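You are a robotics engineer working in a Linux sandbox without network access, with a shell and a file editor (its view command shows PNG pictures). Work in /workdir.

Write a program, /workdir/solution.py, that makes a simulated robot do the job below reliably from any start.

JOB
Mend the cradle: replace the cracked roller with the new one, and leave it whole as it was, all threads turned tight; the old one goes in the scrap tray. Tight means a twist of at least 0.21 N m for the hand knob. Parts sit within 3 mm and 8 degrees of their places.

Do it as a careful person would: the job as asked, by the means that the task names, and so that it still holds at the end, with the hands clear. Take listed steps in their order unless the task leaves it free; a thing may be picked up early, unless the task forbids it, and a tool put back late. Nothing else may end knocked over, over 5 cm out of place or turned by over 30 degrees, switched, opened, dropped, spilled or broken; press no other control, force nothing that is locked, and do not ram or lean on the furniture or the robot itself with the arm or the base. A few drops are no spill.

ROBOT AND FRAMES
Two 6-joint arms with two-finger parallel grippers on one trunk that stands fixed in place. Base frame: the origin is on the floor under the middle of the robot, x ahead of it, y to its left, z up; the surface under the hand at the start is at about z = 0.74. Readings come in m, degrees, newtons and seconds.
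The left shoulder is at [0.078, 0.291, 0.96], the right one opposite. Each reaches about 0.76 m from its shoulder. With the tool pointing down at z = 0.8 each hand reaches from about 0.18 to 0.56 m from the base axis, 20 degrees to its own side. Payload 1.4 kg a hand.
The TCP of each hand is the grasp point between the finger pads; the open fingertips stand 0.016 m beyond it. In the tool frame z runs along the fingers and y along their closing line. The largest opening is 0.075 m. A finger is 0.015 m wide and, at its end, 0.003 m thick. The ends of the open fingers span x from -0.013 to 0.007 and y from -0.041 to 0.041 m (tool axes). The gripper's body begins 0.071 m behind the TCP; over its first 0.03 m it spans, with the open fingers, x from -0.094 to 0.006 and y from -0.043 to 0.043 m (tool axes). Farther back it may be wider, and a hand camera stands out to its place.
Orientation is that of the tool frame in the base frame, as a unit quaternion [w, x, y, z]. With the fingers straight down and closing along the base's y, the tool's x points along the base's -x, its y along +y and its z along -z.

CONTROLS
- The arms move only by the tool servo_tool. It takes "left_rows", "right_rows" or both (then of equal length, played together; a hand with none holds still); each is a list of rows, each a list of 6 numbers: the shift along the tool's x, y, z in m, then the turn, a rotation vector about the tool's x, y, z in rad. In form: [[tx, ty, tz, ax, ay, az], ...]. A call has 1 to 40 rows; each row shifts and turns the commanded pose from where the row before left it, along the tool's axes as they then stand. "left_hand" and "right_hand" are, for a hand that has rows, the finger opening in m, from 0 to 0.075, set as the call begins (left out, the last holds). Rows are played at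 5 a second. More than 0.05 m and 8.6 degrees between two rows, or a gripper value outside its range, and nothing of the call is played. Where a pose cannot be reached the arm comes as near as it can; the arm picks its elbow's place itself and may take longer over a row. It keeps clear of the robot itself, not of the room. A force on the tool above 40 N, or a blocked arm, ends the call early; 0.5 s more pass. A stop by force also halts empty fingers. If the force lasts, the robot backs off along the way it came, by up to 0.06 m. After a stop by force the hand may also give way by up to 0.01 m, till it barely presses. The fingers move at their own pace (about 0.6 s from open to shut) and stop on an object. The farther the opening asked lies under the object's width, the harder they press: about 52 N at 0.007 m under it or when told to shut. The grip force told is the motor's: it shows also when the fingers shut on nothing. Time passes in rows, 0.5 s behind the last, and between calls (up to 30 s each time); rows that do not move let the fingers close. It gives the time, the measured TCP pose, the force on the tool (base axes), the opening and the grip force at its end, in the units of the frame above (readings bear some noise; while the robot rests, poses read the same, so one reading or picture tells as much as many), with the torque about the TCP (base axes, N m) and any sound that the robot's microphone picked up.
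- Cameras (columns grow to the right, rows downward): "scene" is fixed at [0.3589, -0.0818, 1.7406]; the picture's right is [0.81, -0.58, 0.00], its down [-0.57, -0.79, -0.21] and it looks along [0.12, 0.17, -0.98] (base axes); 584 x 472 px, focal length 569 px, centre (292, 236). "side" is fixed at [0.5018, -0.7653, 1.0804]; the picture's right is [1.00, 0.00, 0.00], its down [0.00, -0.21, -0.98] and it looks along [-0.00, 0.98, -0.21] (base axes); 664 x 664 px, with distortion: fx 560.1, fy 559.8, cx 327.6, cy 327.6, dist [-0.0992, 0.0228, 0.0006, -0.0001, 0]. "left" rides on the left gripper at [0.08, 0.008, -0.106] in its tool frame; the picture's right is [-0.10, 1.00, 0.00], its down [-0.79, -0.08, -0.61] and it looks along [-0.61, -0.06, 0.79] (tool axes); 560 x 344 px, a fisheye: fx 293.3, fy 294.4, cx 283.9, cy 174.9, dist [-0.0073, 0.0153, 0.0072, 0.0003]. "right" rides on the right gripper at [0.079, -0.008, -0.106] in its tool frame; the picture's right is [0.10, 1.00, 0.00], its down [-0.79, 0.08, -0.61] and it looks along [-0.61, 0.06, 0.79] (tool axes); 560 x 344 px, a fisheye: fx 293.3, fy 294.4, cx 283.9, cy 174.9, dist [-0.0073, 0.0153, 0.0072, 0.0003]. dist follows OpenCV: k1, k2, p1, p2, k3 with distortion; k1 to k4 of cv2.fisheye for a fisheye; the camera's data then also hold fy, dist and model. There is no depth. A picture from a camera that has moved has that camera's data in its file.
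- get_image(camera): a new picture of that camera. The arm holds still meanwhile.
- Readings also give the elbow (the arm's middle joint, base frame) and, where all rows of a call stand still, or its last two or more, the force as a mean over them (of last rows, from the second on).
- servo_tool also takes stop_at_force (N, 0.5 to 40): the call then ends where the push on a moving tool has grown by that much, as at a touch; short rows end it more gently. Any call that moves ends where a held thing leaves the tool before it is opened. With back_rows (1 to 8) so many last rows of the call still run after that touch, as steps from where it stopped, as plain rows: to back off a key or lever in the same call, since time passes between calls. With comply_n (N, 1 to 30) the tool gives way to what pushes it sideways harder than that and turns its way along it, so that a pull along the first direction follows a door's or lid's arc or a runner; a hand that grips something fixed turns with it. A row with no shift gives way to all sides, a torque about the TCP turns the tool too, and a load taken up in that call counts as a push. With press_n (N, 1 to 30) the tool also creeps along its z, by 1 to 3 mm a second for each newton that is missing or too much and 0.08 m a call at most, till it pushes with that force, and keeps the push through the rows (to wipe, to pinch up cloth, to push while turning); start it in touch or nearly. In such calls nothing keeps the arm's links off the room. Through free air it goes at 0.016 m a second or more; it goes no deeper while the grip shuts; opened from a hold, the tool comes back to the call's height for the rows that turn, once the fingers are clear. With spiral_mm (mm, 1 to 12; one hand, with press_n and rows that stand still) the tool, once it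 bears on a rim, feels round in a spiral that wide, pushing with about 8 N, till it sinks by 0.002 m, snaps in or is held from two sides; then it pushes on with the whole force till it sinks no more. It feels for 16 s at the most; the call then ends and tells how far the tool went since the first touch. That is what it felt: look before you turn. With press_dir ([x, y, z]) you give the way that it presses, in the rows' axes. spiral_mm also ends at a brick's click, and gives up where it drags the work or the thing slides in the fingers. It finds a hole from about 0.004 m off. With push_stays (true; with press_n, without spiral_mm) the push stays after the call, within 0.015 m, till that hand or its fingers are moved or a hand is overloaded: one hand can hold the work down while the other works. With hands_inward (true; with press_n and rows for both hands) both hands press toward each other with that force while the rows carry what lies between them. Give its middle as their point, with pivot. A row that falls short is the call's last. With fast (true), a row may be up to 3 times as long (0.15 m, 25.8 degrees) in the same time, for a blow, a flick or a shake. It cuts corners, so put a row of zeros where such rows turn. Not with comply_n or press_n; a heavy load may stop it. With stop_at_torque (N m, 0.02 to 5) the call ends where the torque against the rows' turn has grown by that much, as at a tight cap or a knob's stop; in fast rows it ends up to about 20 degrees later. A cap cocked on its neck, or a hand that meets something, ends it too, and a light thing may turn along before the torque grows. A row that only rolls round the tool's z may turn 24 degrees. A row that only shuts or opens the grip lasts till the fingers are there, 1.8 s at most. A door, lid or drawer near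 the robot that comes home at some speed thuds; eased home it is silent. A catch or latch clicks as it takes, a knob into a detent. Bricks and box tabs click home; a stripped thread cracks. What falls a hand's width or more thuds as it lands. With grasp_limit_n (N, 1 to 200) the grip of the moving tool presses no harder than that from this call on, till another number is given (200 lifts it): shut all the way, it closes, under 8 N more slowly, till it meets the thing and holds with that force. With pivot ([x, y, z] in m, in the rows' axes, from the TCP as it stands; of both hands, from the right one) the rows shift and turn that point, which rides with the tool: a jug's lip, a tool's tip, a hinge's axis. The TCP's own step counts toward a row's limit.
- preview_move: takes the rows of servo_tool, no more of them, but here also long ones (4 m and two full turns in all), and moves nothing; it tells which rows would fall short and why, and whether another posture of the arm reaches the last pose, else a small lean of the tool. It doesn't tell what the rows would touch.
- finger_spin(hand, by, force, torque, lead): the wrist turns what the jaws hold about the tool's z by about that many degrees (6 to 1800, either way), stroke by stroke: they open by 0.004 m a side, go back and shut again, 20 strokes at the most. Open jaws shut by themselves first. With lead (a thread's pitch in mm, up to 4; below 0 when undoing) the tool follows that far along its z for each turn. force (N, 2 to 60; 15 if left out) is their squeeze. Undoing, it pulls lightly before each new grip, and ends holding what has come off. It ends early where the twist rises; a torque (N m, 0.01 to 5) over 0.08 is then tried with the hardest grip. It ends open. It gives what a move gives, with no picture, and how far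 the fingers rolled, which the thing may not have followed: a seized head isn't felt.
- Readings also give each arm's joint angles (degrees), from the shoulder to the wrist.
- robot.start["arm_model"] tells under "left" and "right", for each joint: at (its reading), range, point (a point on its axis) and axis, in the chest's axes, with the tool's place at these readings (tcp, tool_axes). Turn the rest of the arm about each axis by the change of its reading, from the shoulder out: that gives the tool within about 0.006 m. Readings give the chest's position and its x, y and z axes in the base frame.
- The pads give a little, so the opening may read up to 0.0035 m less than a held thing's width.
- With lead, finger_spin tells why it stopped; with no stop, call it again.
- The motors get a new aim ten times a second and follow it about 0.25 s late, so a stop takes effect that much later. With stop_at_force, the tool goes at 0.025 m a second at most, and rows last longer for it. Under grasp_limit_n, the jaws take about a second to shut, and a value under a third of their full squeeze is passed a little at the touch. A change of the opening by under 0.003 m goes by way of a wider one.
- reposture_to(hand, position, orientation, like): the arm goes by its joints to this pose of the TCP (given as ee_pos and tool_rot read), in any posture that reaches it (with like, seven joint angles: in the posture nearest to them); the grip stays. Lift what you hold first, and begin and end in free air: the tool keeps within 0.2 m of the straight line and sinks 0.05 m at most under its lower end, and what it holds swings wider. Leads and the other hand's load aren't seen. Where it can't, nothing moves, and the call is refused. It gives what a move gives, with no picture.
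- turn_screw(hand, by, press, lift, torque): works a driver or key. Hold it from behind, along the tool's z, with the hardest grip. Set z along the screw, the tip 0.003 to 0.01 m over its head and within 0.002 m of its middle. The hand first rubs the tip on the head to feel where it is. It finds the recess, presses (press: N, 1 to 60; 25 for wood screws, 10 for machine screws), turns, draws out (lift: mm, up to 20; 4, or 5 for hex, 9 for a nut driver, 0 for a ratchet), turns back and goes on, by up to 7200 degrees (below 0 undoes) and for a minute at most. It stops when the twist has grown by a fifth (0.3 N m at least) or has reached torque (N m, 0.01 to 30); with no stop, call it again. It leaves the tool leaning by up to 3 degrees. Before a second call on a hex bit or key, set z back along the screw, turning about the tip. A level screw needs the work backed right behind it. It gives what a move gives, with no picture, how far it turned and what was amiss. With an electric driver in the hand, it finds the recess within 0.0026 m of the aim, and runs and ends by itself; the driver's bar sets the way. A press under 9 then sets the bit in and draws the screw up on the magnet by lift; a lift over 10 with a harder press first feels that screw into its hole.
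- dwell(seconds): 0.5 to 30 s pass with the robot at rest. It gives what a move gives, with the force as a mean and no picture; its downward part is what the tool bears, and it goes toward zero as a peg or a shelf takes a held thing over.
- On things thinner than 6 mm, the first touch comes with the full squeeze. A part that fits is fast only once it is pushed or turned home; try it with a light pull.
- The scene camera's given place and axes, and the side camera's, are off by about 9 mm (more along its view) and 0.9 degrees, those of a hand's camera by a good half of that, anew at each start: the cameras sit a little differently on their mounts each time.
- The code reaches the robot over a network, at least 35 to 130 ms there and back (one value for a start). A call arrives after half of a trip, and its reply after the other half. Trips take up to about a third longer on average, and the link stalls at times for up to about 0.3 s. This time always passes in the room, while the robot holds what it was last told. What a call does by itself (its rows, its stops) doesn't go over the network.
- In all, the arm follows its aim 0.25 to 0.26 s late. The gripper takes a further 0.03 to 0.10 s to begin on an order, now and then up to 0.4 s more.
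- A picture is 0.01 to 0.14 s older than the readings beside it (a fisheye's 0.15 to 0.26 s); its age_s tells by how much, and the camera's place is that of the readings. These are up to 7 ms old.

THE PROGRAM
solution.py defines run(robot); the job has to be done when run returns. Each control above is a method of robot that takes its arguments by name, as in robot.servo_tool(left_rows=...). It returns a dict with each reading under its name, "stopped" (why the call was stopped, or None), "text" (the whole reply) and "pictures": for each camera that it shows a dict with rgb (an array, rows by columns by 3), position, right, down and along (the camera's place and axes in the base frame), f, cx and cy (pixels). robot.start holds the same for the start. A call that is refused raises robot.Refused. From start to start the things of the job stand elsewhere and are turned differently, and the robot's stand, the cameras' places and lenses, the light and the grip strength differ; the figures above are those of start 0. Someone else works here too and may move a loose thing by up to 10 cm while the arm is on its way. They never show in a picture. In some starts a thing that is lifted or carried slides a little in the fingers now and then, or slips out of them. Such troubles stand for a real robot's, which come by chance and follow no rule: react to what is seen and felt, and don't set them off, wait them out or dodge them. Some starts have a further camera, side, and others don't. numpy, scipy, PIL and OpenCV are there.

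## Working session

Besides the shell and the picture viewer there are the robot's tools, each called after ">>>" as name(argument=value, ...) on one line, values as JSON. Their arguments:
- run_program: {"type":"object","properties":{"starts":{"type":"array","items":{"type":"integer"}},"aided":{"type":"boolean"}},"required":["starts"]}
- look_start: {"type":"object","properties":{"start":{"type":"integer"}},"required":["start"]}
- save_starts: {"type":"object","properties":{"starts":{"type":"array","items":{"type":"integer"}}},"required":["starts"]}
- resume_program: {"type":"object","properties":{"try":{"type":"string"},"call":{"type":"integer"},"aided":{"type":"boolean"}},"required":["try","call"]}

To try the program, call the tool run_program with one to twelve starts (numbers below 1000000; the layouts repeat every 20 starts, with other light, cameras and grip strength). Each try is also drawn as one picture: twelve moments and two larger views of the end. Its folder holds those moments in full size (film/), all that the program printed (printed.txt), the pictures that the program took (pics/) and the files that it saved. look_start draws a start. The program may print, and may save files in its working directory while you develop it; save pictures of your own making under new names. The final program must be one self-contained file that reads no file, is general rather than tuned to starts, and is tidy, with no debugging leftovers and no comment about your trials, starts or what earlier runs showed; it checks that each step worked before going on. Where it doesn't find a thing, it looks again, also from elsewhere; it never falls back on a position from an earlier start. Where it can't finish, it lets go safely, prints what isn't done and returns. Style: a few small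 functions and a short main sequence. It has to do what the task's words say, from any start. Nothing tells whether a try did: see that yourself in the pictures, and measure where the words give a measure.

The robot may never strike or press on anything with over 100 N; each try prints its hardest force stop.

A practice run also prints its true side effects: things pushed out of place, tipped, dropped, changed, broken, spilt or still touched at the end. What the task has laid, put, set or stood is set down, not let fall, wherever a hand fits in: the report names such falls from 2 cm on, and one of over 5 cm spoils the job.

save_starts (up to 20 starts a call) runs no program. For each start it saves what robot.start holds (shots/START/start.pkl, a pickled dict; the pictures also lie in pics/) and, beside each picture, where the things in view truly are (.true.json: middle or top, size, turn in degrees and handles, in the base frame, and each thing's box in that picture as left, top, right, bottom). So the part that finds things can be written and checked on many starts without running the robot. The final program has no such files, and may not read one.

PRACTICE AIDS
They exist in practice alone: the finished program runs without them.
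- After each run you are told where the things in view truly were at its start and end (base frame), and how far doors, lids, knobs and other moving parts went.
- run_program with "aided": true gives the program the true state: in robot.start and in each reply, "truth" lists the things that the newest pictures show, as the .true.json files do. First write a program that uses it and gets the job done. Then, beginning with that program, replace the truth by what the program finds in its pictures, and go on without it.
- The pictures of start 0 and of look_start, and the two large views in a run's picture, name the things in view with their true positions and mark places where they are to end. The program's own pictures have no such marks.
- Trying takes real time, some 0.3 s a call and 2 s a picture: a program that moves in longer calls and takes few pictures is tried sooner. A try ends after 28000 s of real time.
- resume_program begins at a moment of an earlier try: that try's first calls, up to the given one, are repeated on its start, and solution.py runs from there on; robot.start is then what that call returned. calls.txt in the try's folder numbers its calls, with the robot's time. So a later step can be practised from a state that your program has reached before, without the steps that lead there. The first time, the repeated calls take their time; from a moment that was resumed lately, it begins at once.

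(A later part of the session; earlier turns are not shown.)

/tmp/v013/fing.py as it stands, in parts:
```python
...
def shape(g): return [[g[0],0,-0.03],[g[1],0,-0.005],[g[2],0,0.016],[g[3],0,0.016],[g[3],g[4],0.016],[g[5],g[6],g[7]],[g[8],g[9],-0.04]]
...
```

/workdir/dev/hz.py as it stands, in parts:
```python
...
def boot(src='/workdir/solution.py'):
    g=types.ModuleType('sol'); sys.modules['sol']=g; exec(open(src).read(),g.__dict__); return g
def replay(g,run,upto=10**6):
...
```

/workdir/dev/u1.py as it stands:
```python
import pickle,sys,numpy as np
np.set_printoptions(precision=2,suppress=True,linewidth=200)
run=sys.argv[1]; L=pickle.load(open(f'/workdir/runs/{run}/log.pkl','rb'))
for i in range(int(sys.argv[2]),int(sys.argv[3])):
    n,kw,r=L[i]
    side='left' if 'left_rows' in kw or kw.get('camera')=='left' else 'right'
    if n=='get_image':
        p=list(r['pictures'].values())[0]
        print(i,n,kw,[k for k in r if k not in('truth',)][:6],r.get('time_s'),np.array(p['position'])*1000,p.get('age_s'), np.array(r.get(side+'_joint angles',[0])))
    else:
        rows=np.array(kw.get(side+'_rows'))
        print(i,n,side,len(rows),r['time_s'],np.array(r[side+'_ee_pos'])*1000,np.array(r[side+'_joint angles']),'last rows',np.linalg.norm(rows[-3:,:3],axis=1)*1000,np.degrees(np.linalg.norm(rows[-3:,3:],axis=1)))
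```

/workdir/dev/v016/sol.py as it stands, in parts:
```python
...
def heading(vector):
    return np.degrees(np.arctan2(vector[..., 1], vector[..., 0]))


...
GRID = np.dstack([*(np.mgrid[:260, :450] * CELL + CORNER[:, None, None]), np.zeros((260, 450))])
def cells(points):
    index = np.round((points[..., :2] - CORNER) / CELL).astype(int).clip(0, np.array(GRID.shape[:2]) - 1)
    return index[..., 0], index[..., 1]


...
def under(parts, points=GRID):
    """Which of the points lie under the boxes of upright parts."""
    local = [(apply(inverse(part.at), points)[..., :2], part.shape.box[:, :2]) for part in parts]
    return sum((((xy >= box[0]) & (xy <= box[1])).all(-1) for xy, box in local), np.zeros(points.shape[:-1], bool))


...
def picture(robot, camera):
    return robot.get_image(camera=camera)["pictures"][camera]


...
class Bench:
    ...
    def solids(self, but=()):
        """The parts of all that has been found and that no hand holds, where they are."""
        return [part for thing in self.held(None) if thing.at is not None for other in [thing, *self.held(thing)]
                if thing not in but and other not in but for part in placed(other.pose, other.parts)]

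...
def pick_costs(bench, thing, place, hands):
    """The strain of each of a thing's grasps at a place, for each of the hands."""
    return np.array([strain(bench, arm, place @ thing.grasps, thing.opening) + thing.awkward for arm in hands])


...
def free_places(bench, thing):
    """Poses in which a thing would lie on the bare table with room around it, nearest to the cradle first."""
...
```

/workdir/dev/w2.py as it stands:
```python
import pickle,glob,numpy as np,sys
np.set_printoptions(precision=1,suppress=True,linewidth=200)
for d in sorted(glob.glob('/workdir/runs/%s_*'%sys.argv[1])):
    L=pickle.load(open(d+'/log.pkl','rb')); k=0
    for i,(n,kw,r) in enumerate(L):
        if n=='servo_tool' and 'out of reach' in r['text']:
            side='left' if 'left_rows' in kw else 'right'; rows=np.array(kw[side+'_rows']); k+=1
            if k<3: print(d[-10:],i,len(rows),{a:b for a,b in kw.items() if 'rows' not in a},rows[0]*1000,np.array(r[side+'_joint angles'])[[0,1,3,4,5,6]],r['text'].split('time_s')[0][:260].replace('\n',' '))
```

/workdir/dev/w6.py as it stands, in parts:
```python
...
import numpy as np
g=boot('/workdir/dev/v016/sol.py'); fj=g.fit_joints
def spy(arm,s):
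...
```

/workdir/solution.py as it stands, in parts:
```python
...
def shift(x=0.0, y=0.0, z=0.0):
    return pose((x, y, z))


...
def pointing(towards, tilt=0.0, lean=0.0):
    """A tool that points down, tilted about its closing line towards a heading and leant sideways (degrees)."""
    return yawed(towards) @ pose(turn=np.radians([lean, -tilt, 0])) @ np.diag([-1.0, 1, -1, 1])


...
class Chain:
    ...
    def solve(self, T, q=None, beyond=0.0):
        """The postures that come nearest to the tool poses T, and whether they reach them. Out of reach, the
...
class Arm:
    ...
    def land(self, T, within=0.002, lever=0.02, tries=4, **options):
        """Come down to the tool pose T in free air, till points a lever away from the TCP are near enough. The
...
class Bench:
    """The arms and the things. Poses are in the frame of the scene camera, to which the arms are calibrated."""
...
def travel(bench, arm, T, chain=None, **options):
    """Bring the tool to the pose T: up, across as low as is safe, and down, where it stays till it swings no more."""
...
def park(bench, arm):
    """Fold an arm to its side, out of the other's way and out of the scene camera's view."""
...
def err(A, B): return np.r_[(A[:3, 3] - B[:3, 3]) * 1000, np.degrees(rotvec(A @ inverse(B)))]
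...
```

```bash
cd /workdir/dev; cat hz.py ovs.py u4.py dry.py | cut -c1-220
```

```text
# harness: source of a build, replayed on a run's log
import pickle,sys,types
class Stop(BaseException): pass
def boot(src='/workdir/solution.py'):
    g=types.ModuleType('sol'); sys.modules['sol']=g; exec(open(src).read(),g.__dict__); return g
def replay(g,run,upto=10**6):
    class Rb:
        start=None; Refused=KeyError
        def __getattr__(s,n):
            def f(**k): raise Stop
            return f
    g.REPLAY=(run,upto); R=g.REC=g.Rec(Rb()); g.say=R.say; g.FITS.clear()
    try: g.job(R)
    except Stop: pass
    except g.Trouble as t: print('trouble',t)
    return R
# python ovs.py scale cols run:call run:call ...
exec(open('/workdir/dev/dv.py').read())
sc=float(sys.argv[1]); ims=[]; C={}
for a in sys.argv[3:]:
    run,n=a.split(':'); n=int(n); run=run.replace('/','_start')
    if run not in C: C={run:(pickle.load(open(f'/workdir/runs/{run}/log.pkl','rb')),pickle.load(open(f'/workdir/runs/{run}/fits.pkl','rb')))}
    L,F=C[run]
    while not L[n][2].get('pictures'): n-=1
    p=list(L[n][2]['pictures'].values())[0]; im=cv2.imdecode(p['rgb'],1)[...,::-1]; k0=344/im.shape[0]; s=sc*k0; im=cv2.resize(im,None,fx=s,fy=s,interpolation=cv2.INTER_CUBIC)
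    for k,(m,uv) in enumerate([f for f in F if f[0]==n]):
        for u in uv: cv2.circle(im,tuple(((u+.5)*s*16-8).astype(int)),12,[(0,0,255),(255,255,0)][k%2],-1,cv2.LINE_AA,4)
    W,H=int(560*sc),int(344*sc); o=np.zeros((H,W,3),np.uint8); o[:min(H,im.shape[0]),:min(W,im.shape[1])]=im[:H,:W]
    ims.append(cv2.putText(o,f'{run[9:]}:{n}',(5,15),0,.6,(0,0,255),2))
grid(ims,int(sys.argv[2]))
import pickle,sys,numpy as np,re
np.set_printoptions(precision=1,suppress=True,linewidth=200)
run=sys.argv[1]; L=pickle.load(open(f'/workdir/runs/{run}/log.pkl','rb'))
for i in range(int(sys.argv[2]),int(sys.argv[3])):
    n,kw,r=L[i]
    if n!='servo_tool': print(i,n); continue
    side='left' if 'left_rows' in kw else 'right'; rows=np.array(kw[side+'_rows'])
    print(i,side,len(rows),{k:v for k,v in kw.items() if 'rows' not in k},r['time_s'],np.array(r[side+'_joint angles'])[[0,1,3,4,5,6]],'F',np.array(r[side+'_wrist_force']),'w %.1f'%(r[side+'_gripper_width']*1000),'|',r['
# planner dry run: real scene picture, kinematic arms, no hand looks
import sys,time,os
exec(open('/workdir/dev/fake.py').read().split("if __name__")[0])
S=pickle.load(open('/workdir/dev/parked.pkl','rb'))
def grid(ims,cols,name='/workdir/v/a.png'):
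    while len(ims)%cols: ims.append(ims[0]*0)
    cv2.imwrite(name,np.vstack([np.hstack(ims[i:i+cols]) for i in range(0,len(ims),cols)]))
_sv=Bench.survey
Bench.survey=lambda b:_sv(b) if b.cradle.at is None else None
Bench.look=lambda *a,**k:None
calibrate=lambda b,a:True
check_grip=lambda *a:None
Arm.settle=lambda s,d:s.follow(s.line(shift(z=-(d-.018 if d==.03 else d-.010))@s.pose))
Arm.land=lambda s,T,**k:s.follow(s.line(T))
comes_off=lambda a:True
tighten=lambda b,k,s:let_go(s.arm,k)
_ins=insert
def insert(b,t,turn,*a):
    travel(b,t.holder,shift(z=.04)@b.seat(t)@turn@inverse(t.at)); t.holder.land(b.seat(t)@turn@inverse(t.at))
def attempt(b,step,*a):
    global B; B=b; say('STEP',step.__name__); step(b,*a)
    for t in b.held(None):
        cv2.polylines(IM(),[np.array(cells(apply(t.at,corners(t.parts[:1])[:5]))).T[:,::-1].astype(np.int32)],True,(0,0,255),1)
def IM():
    global im
    if im is None:
        v=View(F.start['pictures']['scene']); im=np.nan_to_num(v.sample(F.start['pictures']['scene']['rgb'].astype(np.float32),apply(inverse(v.pose),GRID+TABLE*UP)))[...,::-1].astype(np.uint8).copy()
        im[B.bare]=im[B.bare]*[1,1,.6]
        for p in B.leaflet: cv2.polylines(im,[np.array(cells(apply(p.at,[[-.24,0,0],[.24,0,0],[.24,.3,0],[-.24,.3,0]]))).T[:,::-1].astype(np.int32)],True,(255,0,0),1)
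    return im
os.chdir('/tmp'); ims=[]
for i in map(int,sys.argv[2:]):
    F=Fake(i); im=None
    if i in S: F.start['pictures']['scene']=S[i][0]
    t=time.time(); run(F); N=open('notes.txt').read().split('\n')
    if sys.argv[1]=='v': print('\n'.join(N))
    else: print(i,'%.0fs'%(time.time()-t),' '.join(x.split('] ')[1].strip().replace('plan ','').replace('the ','').replace('strokes','S').replace('hand knob','K').replace('keeper frame','F').replace('to its place','').re
    ims.append(cv2.putText(IM()[::-1,::-1][20:260,60:420].copy(),str(i),(3,14),0,.5,(0,0,255),1))
grid(ims,5 if len(ims)>12 else 4)
```

```bash
cd /workdir/dev; cat > x1.py <<'E'
from hz import *
import numpy as np,cv2
g=boot('v016/sol.py'); globals().update({k:v for k,v in g.__dict__.items() if not k.startswith('__')})
pa=g.plan_aside; ims=[]
def spy(b,thing):
    picks=pick_costs(b,thing,thing.pose,b.hands); places,costs=free_places(b,thing)
    print(g.REC.n,'picks',np.sort(picks,axis=1)[:,:5],'places',len(places), 'cradle',b.cradle.at[:3,3],heading(b.cradle.at[:,0]))
    im=np.zeros(GRID.shape[:2]+(3,),np.uint8); im[b.bare]=(90,90,90); im[under(b.solids())]=(0,0,255)
    if b.kept is not False: im[b.kept,1]=160
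    for p in places: im[cells(p[:3,3])]=(255,255,0)
    ims.append(cv2.resize(im[::-1,::-1][20:260,60:420],None,fx=1.5,fy=1.5,interpolation=0))
    r=pa(b,thing); print('  ->',r[0].side,r[2][:3,3],heading(r[2][:,0])); return r
g.plan_aside=spy
replay(g,'016_start9',386)
L=g.REC.log
sc=[cv2.imdecode(x[2]['pictures']['scene']['rgb'],1)[...,::-1] for x in L if x[0]=='get_image' and x[1]['camera']=='scene']
ims=ims[:3]+[cv2.resize(sc[-1],(540,360))]
cv2.imwrite('/workdir/v/a.png',np.vstack([np.hstack(ims[:2]),np.hstack(ims[2:4])]))
E
python x1.py; python w2.py 016 2>&1 | cut -c1-260 | head -30
```

```text
28 picks [[0.53 0.8  0.8  0.85 1.07]
 [0.55 0.8  1.07 1.15 1.33]] places 1148 cradle [0.5  0.04 0.74] 156.8268092746935
  -> left [0.34 0.48 0.74] -120.00000000000001
016_start1 325 40 {} [ -5.9  12.2 -33.5 -51.6 -22.6  -0.1] [ -3.4  36.6  32.7  83.   89.6 -30.9] 
16_start12 489 3 {'press_n': 6, 'spiral_mm': 4, 'press_dir': [0.28342979885059594, -0.020061537636134937, 0.9587831265886904]} [0 0 0 0 0 0] [ 38.   78.3  18.   73.1  81.  -38. ] 
016_start9 44 2 {'right_hand': 0.05} [ 0.  0.  0. -0. -0. -0.] [ 26.4  68.2  40.8  36.1  67.1 -28.4] 
016_start9 104 2 {'right_hand': 0.05} [0. 0. 0. 0. 0. 0.] [ 26.4  68.1  39.3  37.4  66.8 -27.8] Traceback (most recent call last):
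  File "/workdir/dev/x1.py", line 14, in <module>
    replay(g,'016_start9',386)
    ~~~~~~^^^^^^^^^^^^^^^^^^^^
  File "/workdir/dev/hz.py", line 13, in replay
    try: g.job(R)
         ~~~~~^^^
  File "<string>", line 1463, in job
  File "<string>", line 1450, in attempt
  File "<string>", line 1289, in unscrew
  File "<string>", line 1269, in engage
  File "<string>", line 1130, in reach_for
  File "<string>", line 916, in look
  File "<string>", line 769, in picture
KeyError: 'right'
```

View /workdir/v/a.png

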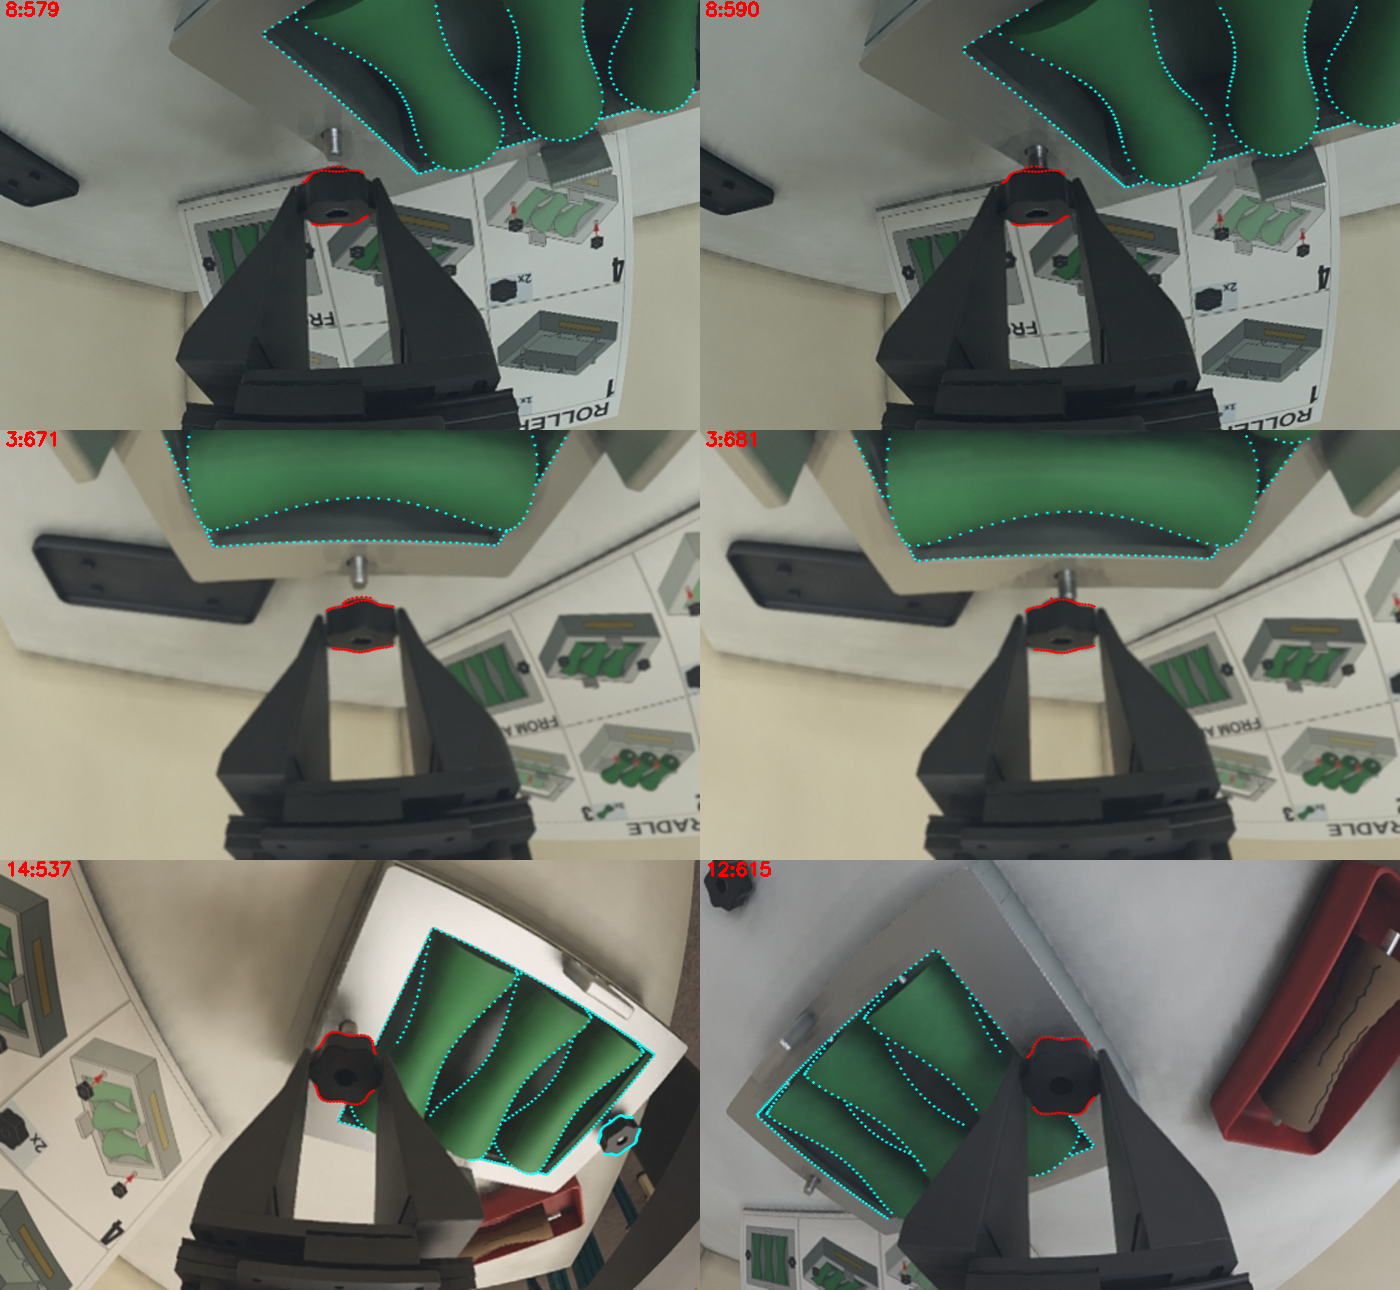

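```bash
cd /workdir/runs; for d in 016_start{1,3,7,8,12,14,17}; do echo $d; awk '/STEP screw_on/{f=1} f' $d/notes.txt | grep -E "above|down|strokes" | sed -e 's/ yaw [-0-9]* tilt/ t/' | cut -c1-130 | head -40; done | tr -s ' ' | head -150
```

```text
016_start1
[368 813s] strokes left 0 -125.0 55.0
[384 847s] above [ 0.42 0.31 17.68 0.23 -0.15 0.09] true [-0.1 1.3 18. ] t 2
[389 851s] down [7.32 7.58] true [0.3 0.4 7. ] t 0
[494 1066s] strokes left 35 -85.0 35.0
[511 1098s] above [-0.34 -0.33 16.84 0.25 -0.04 -0.22] true [ 0.2 0.9 17. ] t 2
[516 1103s] down [12.28 12.18] true [-2.9 0.8 13. ] t 1
[519 1121s] down [13.13 11.93] true [-2.9 0.8 13. ] t 4
[524 1128s] above [-0.27 0.02 16.56 0.2 0.1 0.23] true [ 2.1 1.7 18. ] t 2
[529 1132s] down [11.86 11.9 ] true [-2. 1.1 13. ] t 2
[532 1152s] down [13.13 11.82] true [-2.9 0.8 15. ] t 4
[543 1173s] above [ 1.63 -2.94 21.01 -0.17 -0.42 -0.16] true [-0.9 3.7 23. ] t 3
[548 1177s] down [11.54 11.57] true [-1.8 3.4 13. ] t 2
[551 1196s] down [12.8 11.48] true [-2.7 3. 13. ] t 4
[557 1206s] above [-0.48 0.48 17.12 0.02 0.02 -0.08] true [ 3. 2.1 19. ] t 3
[562 1210s] down [11.3 11.05] true [-2.9 0.8 13. ] t 2
[565 1228s] down [12.34 10.94] true [-2.9 0.8 13. ] t 4
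[575 1247s] above [ 0.32 -0.48 20.06 0.17 -0.26 0.08] true [ 2.3 3.9 23. ] t 4
[580 1251s] down [11.1 11.27] true [ 1.3 3.6 13. ] t 4
[583 1270s] down [12.09 10.6 ] true [ 0.4 3.2 13. ] t 3
[597 1298s] strokes left 35 -85.0 35.0
[615 1342s] above [-0.34 0.51 19.42 0.02 0.33 -0.12] true [ 5.6 6.4 25. ] t 6
[620 1347s] down [8.3 9.11] true [ 4.7 6. 14. ] t 5
016_start3
[530 1062s] strokes left 0 -125.0 55.0
[546 1096s] above [ 0.3 -0.44 18.5 -0.17 -0.17 -0.14] true [-0.3 0.4 19. ] t 1
[551 1100s] down [7.14 7.24] true [-0.2 -0.6 7. ] t 0
[656 1311s] strokes left 35 -60.0 0.0
[677 1352s] above [ 0.03 -3.1 20.55 -0.22 -0.41 0.02] true [-1.3 4.4 21. ] t 0
[681 1355s] down [12.72 13.19] true [-3.3 4.2 13. ] t 0
[684 1374s] down [8.58 9.87] true [-10.6 6.3 10. ] t 6
[695 1399s] strokes left 35 -55.0 5.0
[710 1434s] strokes left 35 -55.0 5.0
[726 1472s] strokes left 35 -55.0 5.0
[742 1511s] strokes left 35 -55.0 5.0
 tighten(bench, knob, strokes)
016_start7
[294 598s] strokes right 0 -100.0 80.0
[311 628s] above [ 0.02 -0.47 17.45 0.1 0.18 -0.21] true [ 0.4 1. 18. ] t 1
[317 632s] down [7.17 7.26] true [0.3 0. 7. ] t 0
[424 840s] strokes right 5 -125.0 55.0
[442 886s] above [-0.01 -0.48 19.12 -0.31 -0.11 0.28] true [-1.1 1.1 19. ] t 2
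[446 889s] down [12.97 12.99] true [ 0.1 2. 13. ] t 3
[449 912s] down [13.07 12.28] true [-0.9 2.1 13. ] t 4
[455 933s] above [ 0.27 0.87 17.48 0.03 -0.2 0.03] true [ 0.7 -0.2 18. ] t 1
[459 936s] down [12.8 12.87] true [ 0.9 0.8 13. ] t 1
[462 946s] down [7.16 7.03] true [ 0.7 -0.2 7. ] t 0
016_start8
[393 843s] strokes left 0 -125.0 55.0
[412 882s] above [ 0.14 -0.03 18.33 0.03 -0.22 -0.1 ] true [-1. 0.5 18. ] t 1
[417 886s] down [8.09 8. ] true [-0.5 -0.3 7. ] t 0
[524 1094s] strokes left 35 -90.0 30.0
[547 1139s] above [-0.35 -0.81 19.35 -0.64 0.11 -0.02] true [ 1. 3.1 21. ] t 2
[552 1143s] down [10.68 10.25] true [-4.2 1.9 13. ] t 1
[555 1161s] down [17.83 15.69] true [-9.8 3. 23. ] t 5
[566 1182s] above [-0.14 0.99 21.96 -0.16 0.26 0.06] true [ 2.4 2.8 24. ] t 3
[572 1187s] down [10.78 9.88] true [-3.4 2.5 13. ] t 0
[575 1205s] down [11.82 9.96] true [-0.4 3.3 13. ] t 3
[585 1233s] above [-0.99 0.2 23.27 -0.28 0.12 -0.11] true [ 2.7 4.2 26. ] t 4
[590 1237s] down [10.5 10.18] true [-0.4 3.3 13. ] t 2
[604 1268s] strokes left 35 -90.0 30.0
[620 1305s] strokes left 35 -90.0 30.0
[637 1344s] strokes left 35 -90.0 30.0
[653 1382s] strokes left 35 -90.0 30.0
 tighten(bench, knob, strokes)
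 arm.follow(arc(arm, knob_axis(knob), strokes.tilt, now, now - step, 8, -PITCH * step / 360))
016_start12
[587 1194s] strokes left 0 -125.0 55.0
[608 1236s] above [-0.27 0. 17.38 0.14 -0.18 -0.16] true [ 1.2 0.2 17. ] t 2
[612 1239s] down [13.28 13.43] true [ 2.4 -0.7 13. ] t 2
[615 1254s] down [7.51 7.41] true [ 0.3 -0. 7. ] t 0
[756 1511s] strokes left 35 -65.0 -5.0
[777 1552s] above [ 0.77 -0.25 18.93 0.06 -0.13 0.36] true [ 2.7 0.5 20. ] t 3
[781 1554s] down [12.19 12.22] true [ 2.7 0.5 13. ] t 3
[784 1573s] down [7.13 7.12] true [-0.3 0. 7. ] t 0
016_start14
[292 620s] strokes right 0 50.0 110.0
[309 652s] above [-0.25 -0.59 18.32 0.02 0.13 0.17] true [-1.6 -0.5 19. ] t 1
[314 656s] down [6.81 7.07] true [-0.7 0.1 7. ] t 0
[520 1004s] strokes right 0 -110.0 70.0
[538 1043s] above [-0.15 0.13 16.96 -0.04 0.06 -0.14] true [-0.6 0.1 17. ] t 0
[543 1047s] down [6.47 6.78] true [0.2 0.7 7. ] t 0
[573 1112s] strokes right 0 -110.0 70.0
016_start17
[354 780s] strokes right 0 -65.0 115.0
[375 827s] above [-0.61 0.14 18.95 -0.09 -0.09 0.02] true [ 1.1 -0.2 20. ] t 1
[380 831s] down [7.18 7.3 ] true [-0.5 0.3 7. ] t 0
[491 1047s] strokes right 25 -40.0 80.0
[517 1097s] above [-3.88 -3.34 13.71 -0.18 1.26 -0.01] true [ 0.8 3.9 13. ] t 2
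[520 1099s] down [12.65 12.65] true [-0.8 1.2 13. ] t 1
[523 1117s] down [12.76 12.65] true [-1.6 0.5 13. ] t 1
[535 1140s] above [-5.79 0.2 13.48 -0.37 1.2 0.1 ] true [ 3.5 2.2 14. ] t 2
[540 1144s] down [7.22 7.38] true [-0.3 -1. 7. ] t 0
```

```bash
cd /workdir/dev; ls -la /tmp/c1.pkl /tmp/c2.pkl; python ev.py | head -24
```

```text
-rw-r--r-- 1 agent agent 16143307 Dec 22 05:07 /tmp/c1.pkl
-rw-r--r-- 1 agent agent 20773798 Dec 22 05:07 /tmp/c2.pkl
start1  knob 379 4 view 32 mean fw/side/z [ 1.7 -0.7  0.2] sd [0.2 0.2 0.1]
start1  knob 505 25 view 63 mean fw/side/z [ 4.   0.4 -1.9] sd [2.7 0.5 1.6]
start3  knob 541 4 view 34 mean fw/side/z [ 0.1 -0.6  0.3] sd [0.1 0.3 0.6]
start3  knob 667 5 view 64 mean fw/side/z [-0.2 -1.5 -0.2] sd [1.2 0.2 0.4]
start8  knob 405 4 view 32 mean fw/side/z [ 0.4 -1.3  1.1] sd [0.4 0.2 0.1]
start8  knob 536 12 view 64 mean fw/side/z [ 3.7 -1.2 -2.6] sd [1.3 1.3 1.3]
start12  knob 598 5 view 33 mean fw/side/z [0.6 0.7 1.2] sd [0.5 0.2 1. ]
start12  knob 767 5 view 65 mean fw/side/z [ 3.2  0.  -0.9] sd [0.6 0.5 0.5]
start14  knob 303 4 view 34 mean fw/side/z [ 0.7 -1.4 -0.4] sd [0.2 0.2 0.2]
start14  knob 533 4 view 34 mean fw/side/z [ 0.1 -0.4 -0.2] sd [0.4 0.3 0.2]
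rms of means [2.1  0.95 1.2 ]
start1 frame 350 4 view 39 mean fw/side/z [-1.1 -0.6  0.4] sd [0.3 0.5 0.5]
start3 frame 497 8 view 44 mean fw/side/z [-0.9 -0.3 -0. ] sd [0.5 0.7 0.5]
start7 frame 276 3 view 41 mean fw/side/z [ 0.3  0.2 -0.5] sd [0.3 0.5 0.5]
start8 frame 374 4 view 37 mean fw/side/z [-1.2 -0.8  0.1] sd [0.5 0.8 0.2]
start12 frame 567 4 view 45 mean fw/side/z [ 0.7 -0.5 -0. ] sd [0.4 0.2 0.4]
start14 frame 273 4 view 41 mean fw/side/z [-0.9 -0.6 -0.1] sd [0.4 0.3 0.4]
rms of means [0.9  0.52 0.28]
start1 oller 287 5 view 63 mean fw/side/z [-2.1 -0.2  1.3] sd [2.8 0.2 0.6]
start3 oller 451 5 view 50 mean fw/side/z [-0.9  0.4  1.7] sd [0.2 0.2 0.2]
start7 oller 248 4 view 50 mean fw/side/z [-0.3  0.2  1.4] sd [0.1 0.3 0.3]
start8 oller 320 8 view 63 mean fw/side/z [-1.2 -0.5  0.9] sd [0.7 0.4 0.8]
start12 oller 412 25 view 79 mean fw/side/z [-1.7  0.6  0.2] sd [1.5 0.6 2. ]
start14 oller 243 4 view 53 mean fw/side/z [-1.  -0.9  1.4] sd [0.4 0.3 0.4]
```

```bash
cd /workdir/runs; g(){ grep -E "land|above|down|sink|hand hand|look" $1/notes.txt | awk -F'[][ ]' "(\$2>=$2 && \$2<=$3)" | tr -s ' ' | cut -c1-120; }; g 016_start17 503 540; echo; g 016_start1 503 562
```

```text
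[504 1072s] hand hand knob 1.00 47 [ 0.44 -0.03 -0.68 0.67 -0.71 -0.09]
[504 1072s] look cradle 0.80 397 [ 2.13 0.48 -2.42 -0.15 -0.14 -0.13]
[505 1074s] land [-4.1 0.65 -2.96 -0.64 0.6 0.3 ] q3 45
[506 1077s] land [-1.31 -1.62 -2.97 0.02 0.28 -0.22] q3 45
[507 1077s] hand hand knob 0.85 47 [-0.12 0.06 0.18 0.02 -0.2 -0.03]
[507 1077s] look cradle 0.72 333 [ 0.51 -0.53 0.45 0.16 0.11 -0.18]
[508 1079s] land [ 0.92 0.3 4.88 0.11 -0.33 0.19] q3 44
[509 1081s] land [-3.25 -0.58 -1.99 -0.18 0.73 -0.25] q3 46
[510 1083s] land [-0.09 -0.15 -3.11 -0.02 0.43 -0.19] q3 44
[511 1083s] hand hand knob 0.85 47 [-0.07 0. 0.04 0.08 0.29 -0.03]
[511 1083s] look cradle 0.78 323 [-0.66 -0.67 -0.82 -0.13 0.14 -0.04]
[512 1086s] land [ 0.75 0.54 2.27 0.16 -0.16 0.06] q3 46
[513 1088s] land [ 1.39 -1.45 2.09 0.06 -0.37 0.06] q3 46
[514 1090s] land [ 1.11 0.36 0.24 0.1 -0.34 -0.11] q3 46
[515 1093s] land [-4.57 0.27 -3.91 -0.5 0.76 0.22] q3 47
[516 1095s] land [ 1.53 0.05 3.49 0.25 -0.34 -0.07] q3 46
[517 1097s] land [-3.44 -3.27 -4.27 -0.18 1.26 -0.01] q3 46
[517 1097s] above [-3.88 -3.34 13.71 -0.18 1.26 -0.01] true [ 0.8 3.9 13. ] yaw 6 tilt 2
[519 1099s] sink [-0.01 0.33]
[520 1099s] hand hand knob 0.89 45 [-0.03 -0.03 -0.07 0.54 -0.26 -0.12]
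[520 1099s] look cradle 0.75 303 [ 1.09 0.46 0.72 0.11 -0.18 -0.02]
[520 1099s] down [12.65 12.65] true [-0.8 1.2 13. ] yaw 6 tilt 1
[523 1117s] hand hand knob 0.91 47 [ 0.01 0.1 0.04 -0.14 0.41 -0.01]
[523 1117s] look cradle 0.75 305 [-0.05 -0.6 0.04 -0.03 0.01 0.04]
[523 1117s] down [12.76 12.65] true [-1.6 0.5 13. ] yaw 4 tilt 1
[525 1119s] hand hand knob 0.83 47 [ 0.17 -0.05 -0.18 -0.35 -0.33 0.03]
[525 1119s] look cradle 0.77 346 [-0.88 -1.45 0.59 -0.04 0.23 -0.24]
[526 1121s] land [ 5.52 -1.03 2.55 0.3 -0.84 -1.32] q3 44
[527 1123s] land [-1.14 -1.39 -3.6 0.13 0.54 -0.28] q3 45
[528 1126s] land [ 0.14 -0.67 -2.15 -0.01 -0.04 -0.06] q3 46
[529 1126s] hand hand knob 0.83 47 [-0.15 -0.02 0.17 -0.06 0.28 0.05]
[529 1126s] look cradle 0.76 316 [ 0.59 1.64 -0.07 0.04 -0.28 0.2 ]
[530 1128s] land [ 0.57 -0.35 3.14 0.05 -0.19 0.01] q3 46
[531 1131s] land [-1. -0.05 -1.64 0. 0.12 -0.19] q3 47
[532 1133s] land [ 0.83 1.06 1.05 -0.07 -0.34 -0.16] q3 46
[533 1136s] land [ 0.55 -0.05 2.33 0.04 -0.23 0.17] q3 46
[534 1138s] land [ 1.9 -1.33 1.95 0.19 -0.1 -0.11] q3 45
[535 1140s] land [-5.36 0.33 -4.49 -0.37 1.2 0.1 ] q3 47
[535 1140s] above [-5.79 0.2 13.48 -0.37 1.2 0.1 ] true [ 3.5 2.2 14. ] yaw 6 tilt 2
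[539 1144s] sink [ 0.85 6.12 0.76 -0.05]
[540 1144s] hand hand knob 0.89 47 [ 0.33 0.18 -0.35 0.01 -0.07 -0.05]
[540 1144s] look cradle 0.76 298 [-0.13 -0.1 -1.17 -0.03 0.13 -0.01]
[540 1144s] down [7.22 7.38] true [-0.3 -1. 7. ] yaw 6 tilt 0

[503 1083s] hand hand knob 0.90 48 [ 0.88 0.17 0.69 0.2 -1.03 -0.11]
[505 1088s] hand hand knob 0.96 49 [-0.16 -0.03 0.97 0.08 -1.55 0.01]
[505 1088s] look cradle 0.92 168 [ 4.42 1.47 4.43 0. -0.58 0.38]
[506 1090s] land [-1.11 1.8 -4.27 0.19 0.27 -0.21] q3 44
[507 1093s] land [-0.73 1.2 -2.38 0.03 0.38 0.12] q3 42
[508 1093s] hand hand knob 0.96 47 [ 0. -0.03 0.26 -0.1 -0.42 0.05]
[508 1093s] look cradle 0.91 181 [-0.47 -1.81 0.75 -0.06 0.11 -0.16]
[509 1096s] land [ 0.01 0.63 -3.21 0.01 0.38 -0.02] q3 42
[510 1096s] hand hand knob 0.94 47 [-0.23 -0.06 0.13 0.09 0.19 -0.03]
[510 1096s] look cradle 0.89 193 [-0.32 -0.16 -0.07 -0.19 0.06 -0.19]
[511 1098s] land [-0.37 -0.41 -1.18 0.25 -0.04 -0.22] q3 44
[511 1098s] above [-0.34 -0.33 16.84 0.25 -0.04 -0.22] true [ 0.2 0.9 17. ] yaw -65 tilt 2
[515 1103s] sink [-0.05 4.75 0.21 0.3 ]
[516 1103s] hand hand knob 0.90 48 [-0.14 0.06 -0.07 0.05 0.48 -0.05]
[516 1103s] look cradle 0.86 202 [-0.32 -0.46 -0.42 0.02 -0.01 -0.13]
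[516 1103s] down [12.28 12.18] true [-2.9 0.8 13. ] yaw -65 tilt 1
[519 1121s] hand hand knob 0.88 48 [-0.13 -0.3 0.26 -0.44 -0.28 0.21]
[519 1121s] look cradle 0.85 203 [-0.49 0.96 1.18 -0.12 -0.01 0.04]
[519 1121s] down [13.13 11.93] true [-2.9 0.8 13. ] yaw -64 tilt 4
[521 1123s] hand hand knob 0.98 46 [-0.1 0.07 0.47 0.02 -0.42 -0.05]
[521 1123s] look cradle 0.89 177 [ 0.55 0.52 1.17 0.19 -0.1 0.16]
[522 1126s] land [-0.46 0.37 -0.27 0.11 -0.04 0.25] q3 45
[523 1126s] hand hand knob 0.87 46 [-0.24 -0.11 0.45 0.47 -0.02 -0.1 ]
[523 1126s] look cradle 0.89 193 [-0.01 -0.87 -1.35 -0.1 0.11 -0.09]
[524 1128s] land [-0.21 -0.08 -1.44 0.2 0.1 0.23] q3 43
[524 1128s] above [-0.27 0.02 16.56 0.2 0.1 0.23] true [ 2.1 1.7 18. ] yaw -64 tilt 2
[528 1132s] sink [2.31 1.18 2.3 0.55]
[529 1132s] hand hand knob 0.89 46 [-0.01 -0.05 -0.42 -0.44 0.4 0.04]
[529 1132s] look cradle 0.87 204 [ 0.26 -0.21 -1.24 0.03 -0.01 -0.07]
[529 1132s] down [11.86 11.9 ] true [-2. 1.1 13. ] yaw -64 tilt 2
[532 1152s] hand hand knob 0.88 49 [ 0.11 -0.03 -0.25 -0.38 0.05 0.14]
[532 1152s] look cradle 0.83 208 [-0.9 0.75 1.81 -0.11 -0.08 0.02]
[532 1152s] down [13.13 11.82] true [-2.9 0.8 15. ] yaw -62 tilt 4
[534 1154s] hand hand knob 0.93 46 [ 0.07 -0.05 0.33 0.07 -0.67 0.02]
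[534 1154s] look cradle 0.88 171 [0.31 0.08 0.39 0.23 0.01 0.13]
[535 1156s] land [ 2.47 -1.23 10.24 -0.68 -0.97 0.07] q3 45
[536 1158s] land [-1.35 -0.28 0.1 0.27 0.08 0.13] q3 46
[537 1158s] hand hand knob 0.91 47 [ 0.11 0.07 0.37 0.64 -0.37 -0.15]
[537 1158s] look cradle 0.89 194 [ 0.2 -0.51 -1.47 -0.13 0.07 -0.06]
[538 1161s] land [-0.34 1.38 -1.7 0.21 0.27 -0.02] q3 43
[539 1163s] land [ 1.85 -0.22 1.06 -0.23 -0.27 0.14] q3 43
[540 1165s] land [-4.82 3.44 -3.72 0.45 1.18 -0.14] q3 45
[541 1168s] land [ 2.97 -0.29 1.94 -0.33 -0.68 0.1 ] q3 43
[542 1170s] land [-2.22 1.84 -3.66 0.26 0.5 0.21] q3 44
[543 1173s] land [ 1.46 -2.86 2.98 -0.17 -0.42 -0.16] q3 42
[543 1173s] above [ 1.63 -2.94 21.01 -0.17 -0.42 -0.16] true [-0.9 3.7 23. ] yaw -64 tilt 3
[547 1177s] sink [3.79 5.49 0.63 0.09]
[548 1177s] hand hand knob 0.90 48 [-0.6 -0.05 0.18 -0.13 0.83 0.04]
[548 1177s] look cradle 0.86 205 [-0.04 -0.58 -0.44 -0.09 0.03 -0.2 ]
[548 1177s] down [11.54 11.57] true [-1.8 3.4 13. ] yaw -64 tilt 2
[551 1196s] hand hand knob 0.86 50 [ 0.08 0.01 0.04 -0.72 -0.59 0.17]
[551 1196s] look cradle 0.84 209 [-0.26 1.02 0.96 -0.05 -0.01 0.19]
[551 1196s] down [12.8 11.48] true [-2.7 3. 13. ] yaw -62 tilt 4
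[553 1198s] hand hand knob 0.93 46 [ 0.05 -0.06 0.24 0.01 -0.51 0.03]
[553 1198s] look cradle 0.86 186 [ 0.36 -0.68 0.63 0.1 -0.12 -0.01]
[554 1201s] land [-0.4 -1.22 0.38 -0.15 0.03 -0.13] q3 46
[555 1201s] hand hand knob 0.96 46 [-0.07 0.04 0.22 0.19 -0.14 -0.09]
[555 1201s] look cradle 0.90 195 [-0.02 0.37 -1.06 -0.01 0.16 -0.02]
[556 1203s] land [ 2.37 0.3 3.95 0.02 -0.28 0.24] q3 43
[557 1206s] land [-0.48 0.48 -0.88 0.02 0.02 -0.08] q3 46
[557 1206s] above [-0.48 0.48 17.12 0.02 0.02 -0.08] true [ 3. 2.1 19. ] yaw -64 tilt 3
[561 1210s] sink [3.07 3.09 0.24 0.55]
[562 1210s] hand hand knob 0.89 46 [-0.29 -0.1 0.3 0.33 0.35 0.04]
[562 1210s] look cradle 0.86 202 [-0.15 -0.44 -0.95 0.06 0.01 0.01]
[562 1210s] down [11.3 11.05] true [-2.9 0.8 13. ] yaw -63 tilt 2
```

```bash
cd /workdir/dev; python u4.py 016_start17 509 519 0 | cut -c1-200; sed -n '/j(/,+3p' u1.py | head -5
```

```text
509 right 7 {} 1081.0 [ 14.5  60.4  45.7  62.2  67.5 -58.9] F [-1.4 -0.1  0.7] w 29.0 | 
510 right 9 {} 1083.4 [ 14.5  61.2  44.5  62.4  67.4 -59. ] F [-4.1 -0.5  2.1] w 29.0 | 
511 get_image
512 right 8 {} 1086.0 [ 14.4  60.5  45.5  61.6  67.1 -59.3] F [-1.3 -1.4  0.6] w 29.0 | 
513 right 7 {} 1087.9 [ 14.2  60.3  46.   61.3  67.2 -59.5] F [-1.9 -0.2  1. ] w 29.0 | 
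514 right 9 {} 1090.3 [ 14.4  60.3  46.3  60.8  67.2 -59.1] F [ 0.4 -1.1  1.2] w 29.0 | 
515 right 9 {} 1092.7 [ 14.6  60.4  47.   61.3  67.5 -59.3] F [-3.7 -1.4  0.5] w 29.0 | 
516 right 9 {} 1095.0 [ 14.3  60.3  45.5  61.5  67.1 -59.2] F [-1.5 -0.3  0.2] w 29.0 | 
517 right 7 {} 1097.0 [ 14.1  61.1  45.6  62.4  67.  -59.5] F [-5.7 -0.5  1.7] w 29.0 | 
518 right 2 {} 1098.0 [ 14.1  61.2  45.5  61.6  67.1 -59.3] F [1.6 0.  5.9] w 29.0 | 
```

```bash
cd /workdir/dev; cat build.sh mk.sh; cat > ex12.py <<'E'

def job(robot):
    bench = Bench(robot); rng = np.random.default_rng(1)
    arm = bench.arms[0]; park(bench, bench.arms[1])
    play = arm.play
    for name, T in (("far", shift(0.64, 0.35, 0.93) @ pointing(-25, 35)), ("mid", shift(0.45, 0.2, 0.93) @ pointing(30, 0))):
        travel(bench, arm, T)
        for m in (1, 2, 3, 5):
            def slow(aims, **kw):
                a = np.array([arm.aim, *aims]); t = np.arange(1, m * len(aims) + 1) / m
                play(np.array([np.interp(t, np.arange(len(a)), a[:, j]) for j in range(6)]).T, **kw)
            arm.play = slow; E = []; Q = []; t0 = REC.t
            for k in range(9):
                G = shift(*rng.normal(0, 0.001, 3)) @ T; arm.offset = np.zeros(6)
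                arm.land(G, tries=1); E.append(err(arm.pose, G)); Q.append(np.degrees(arm.posture - arm.true.solve(G, arm.q)[0]))
            E, Q = np.array(E)[1:], np.array(Q)[1:]
            print(name, m, "q3 %.0f t %.1f" % (np.degrees(arm.q[2]), (REC.t - t0) / 9), "mean", E.mean(0)[:3].round(1), "sd", E.std(0)[:3].round(2), "joint sd", Q.std(0).round(2))
        arm.play = play
E
./build.sh head geo chain arm shapes fitting things top eye bench plans moves knobs ex12 rec; tail -3 /workdir/solution.py
```

```text
#!/bin/bash
cd /workdir/dev; cat $(for f in "$@"; do echo $f.py; done) > ../solution.py; python -c "import ast;ast.parse(open('../solution.py').read())"
./build.sh head geo chain arm shapes fitting things top eye bench plans moves knobs job rec
    except Exception:
        import traceback; R.say(traceback.format_exc()); print(traceback.format_exc().split("\n")[-2][-120:])
    R.dump()
```

>>> run_program(starts=[7,14], aided=true)

```text
start 7: the program ran to its end; ended at 369 s after 79 calls; force stops 0; side effects: none; picture: runs/017_start7/film.png
truly, at the start (base frame, m): roller cradle middle [0.467, -0.368, 0.775], turned -81.0 degrees; roller middle [0.458, -0.312, 0.782], turned -81.0 degrees; roller middle [0.5, -0.654, 0.764], turned -80.0 degrees; roller middle [0.475, -0.423, 0.782], turned -81.0 degrees; keeper frame middle [0.467, -0.368, 0.807], turned -81.0 degrees; hand knob middle [0.451, -0.267, 0.806], turned -81.0 degrees; hand knob middle [0.482, -0.468, 0.806], turned -81.0 degrees; cracked roller middle [0.467, -0.368, 0.782], turned -81.0 degrees; turn scrap top [0.46, 0.079, 0.744], turned -108.0 degrees; scrap tray middle [0.46, 0.079, 0.757], turned -108.0 degrees; spares tray middle [0.44, -0.565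, 0.746], turned -90.0 degrees
truly, at the end (base frame, m): roller cradle middle [0.467, -0.368, 0.775], turned -81.0 degrees; roller middle [0.458, -0.312, 0.782], turned -81.0 degrees; roller middle [0.5, -0.654, 0.764], turned -80.0 degrees; roller middle [0.475, -0.423, 0.782], turned -81.0 degrees; keeper frame middle [0.467, -0.368, 0.807], turned -81.0 degrees; hand knob middle [0.451, -0.267, 0.806], turned -81.0 degrees; hand knob middle [0.482, -0.468, 0.806], turned -81.0 degrees; cracked roller middle [0.467, -0.368, 0.782], turned -81.0 degrees; turn scrap top [0.46, 0.079, 0.744], turned -108.0 degrees; scrap tray middle [0.46, 0.079, 0.757], turned -108.0 degrees; spares tray middle [0.44, -0.565, 0.746], turned -90.0 degrees
far 1 q3 34 t 2.5 mean [ -0.9  -0.8 -14. ] sd [1.58 0.5  3.01] joint sd [0.07 0.49 0.62 0.45 0.12 0.1 ]
far 2 q3 30 t 3.9 mean [  0.4  -0.1 -15. ] sd [2.09 0.54 2.3 ] joint sd [0.05 0.51 1.02 0.4  0.13 0.1 ]
far 3 q3 29 t 5.8 mean [ -0.8   0.1 -19.2] sd [2.84 0.35 6.04] joint sd [0.03 0.64 0.86 0.37 0.12 0.14]
far 5 q3 27 t 9.4 mean [ -0.4   1.4 -16.7] sd [2.79 0.47 9.22] joint sd [0.08 1.   1.36 0.64 0.17 0.15]
mid 1 q3 66 t 2.0 mean [-2.4  3.3  1.1] sd [0.63 0.22 0.89] joint sd [0.04 0.1  0.22 0.1  0.09 0.11]
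mid 2 q3 64 t 3.4 mean [-2.   3.5  1.4] sd [0.39 0.36 1.3 ] joint sd [0.05 0.19 0.32 0.26 0.13 0.12]
mid 3 q3 65 t 4.8 mean [-0.8  3.4  2.3] sd [0.82 0.45 1.07] joint sd [0.07 0.12 0.24 0.23 0.12 0.15]
mid 5 q3 65 t 7.6 mean [-0.5  3.5  1.3] sd [1.62 0.52 1.41] joint sd [0.08 0.26 0.3  0.24 0.16 0.14]

start 14: the program ran to its end; ended at 363 s after 77 calls; force stops 0; side effects: none; picture: runs/017_start14/film.png
truly, at the start (base frame, m): roller cradle middle [0.346, -0.278, 0.775], turned -35.0 degrees; roller middle [0.3, -0.246, 0.782], turned -35.0 degrees; roller middle [0.492, -0.592, 0.764], turned -160.0 degrees; roller middle [0.392, -0.311, 0.782], turned -35.0 degrees; keeper frame middle [0.346, -0.278, 0.807], turned -35.0 degrees; hand knob middle [0.263, -0.22, 0.806], turned -35.0 degrees; hand knob middle [0.43, -0.337, 0.806], turned -35.0 degrees; cracked roller middle [0.346, -0.278, 0.782], turned -35.0 degrees; turn scrap top [0.331, -0.029, 0.744], turned -73.0 degrees; scrap tray middle [0.331, -0.029, 0.757], turned -73.0 degrees; spares tray middle [0.341, -0.68, 0.746], turned -89.0 degrees; roller leaflet middle [0.67, -0.442, 0.873], turned -90.0 degrees
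truly, at the end (base frame, m): roller cradle middle [0.346, -0.278, 0.775], turned -35.0 degrees; roller middle [0.3, -0.246, 0.782], turned -35.0 degrees; roller middle [0.492, -0.592, 0.764], turned -160.0 degrees; roller middle [0.392, -0.311, 0.782], turned -35.0 degrees; keeper frame middle [0.346, -0.278, 0.807], turned -35.0 degrees; hand knob middle [0.263, -0.22, 0.806], turned -35.0 degrees; hand knob middle [0.43, -0.337, 0.806], turned -35.0 degrees; cracked roller middle [0.346, -0.278, 0.782], turned -35.0 degrees; turn scrap top [0.331, -0.029, 0.744], turned -73.0 degrees; scrap tray middle [0.331, -0.029, 0.757], turned -73.0 degrees; spares tray middle [0.341, -0.68, 0.746], turned -89.0 degrees
far 1 q3 31 t 2.5 mean [ -1.1   0.5 -10.8] sd [1.14 0.43 2.97] joint sd [0.07 0.75 1.28 0.86 0.16 0.15]
far 2 q3 28 t 3.8 mean [ -1.7   1.3 -12.5] sd [1.55 0.72 3.35] joint sd [0.06 1.06 1.9  0.99 0.11 0.09]
far 3 q3 29 t 5.4 mean [ -2.1   2.  -11.8] sd [0.89 0.58 2.94] joint sd [0.03 0.43 1.03 0.48 0.15 0.11]
far 5 q3 22 t 9.1 mean [ -1.4   3.4 -15.5] sd [ 2.12  0.74 10.24] joint sd [0.07 2.49 5.07 2.75 0.1  0.18]
mid 1 q3 65 t 2.0 mean [-1.3  6.1  1.7] sd [1.03 0.31 1.21] joint sd [0.07 0.25 0.34 0.24 0.06 0.08]
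mid 2 q3 65 t 3.4 mean [-0.8  5.2  1.9] sd [1.47 0.61 1.35] joint sd [0.08 0.22 0.44 0.2  0.07 0.08]
mid 3 q3 65 t 4.8 mean [0.5 5.5 1.4] sd [1.5  0.97 1.82] joint sd [0.1  0.23 0.28 0.19 0.15 0.1 ]
mid 5 q3 65 t 7.6 mean [1.  5.8 2.2] sd [1.68 0.34 1.42] joint sd [0.07 0.32 0.38 0.32 0.13 0.06]
```

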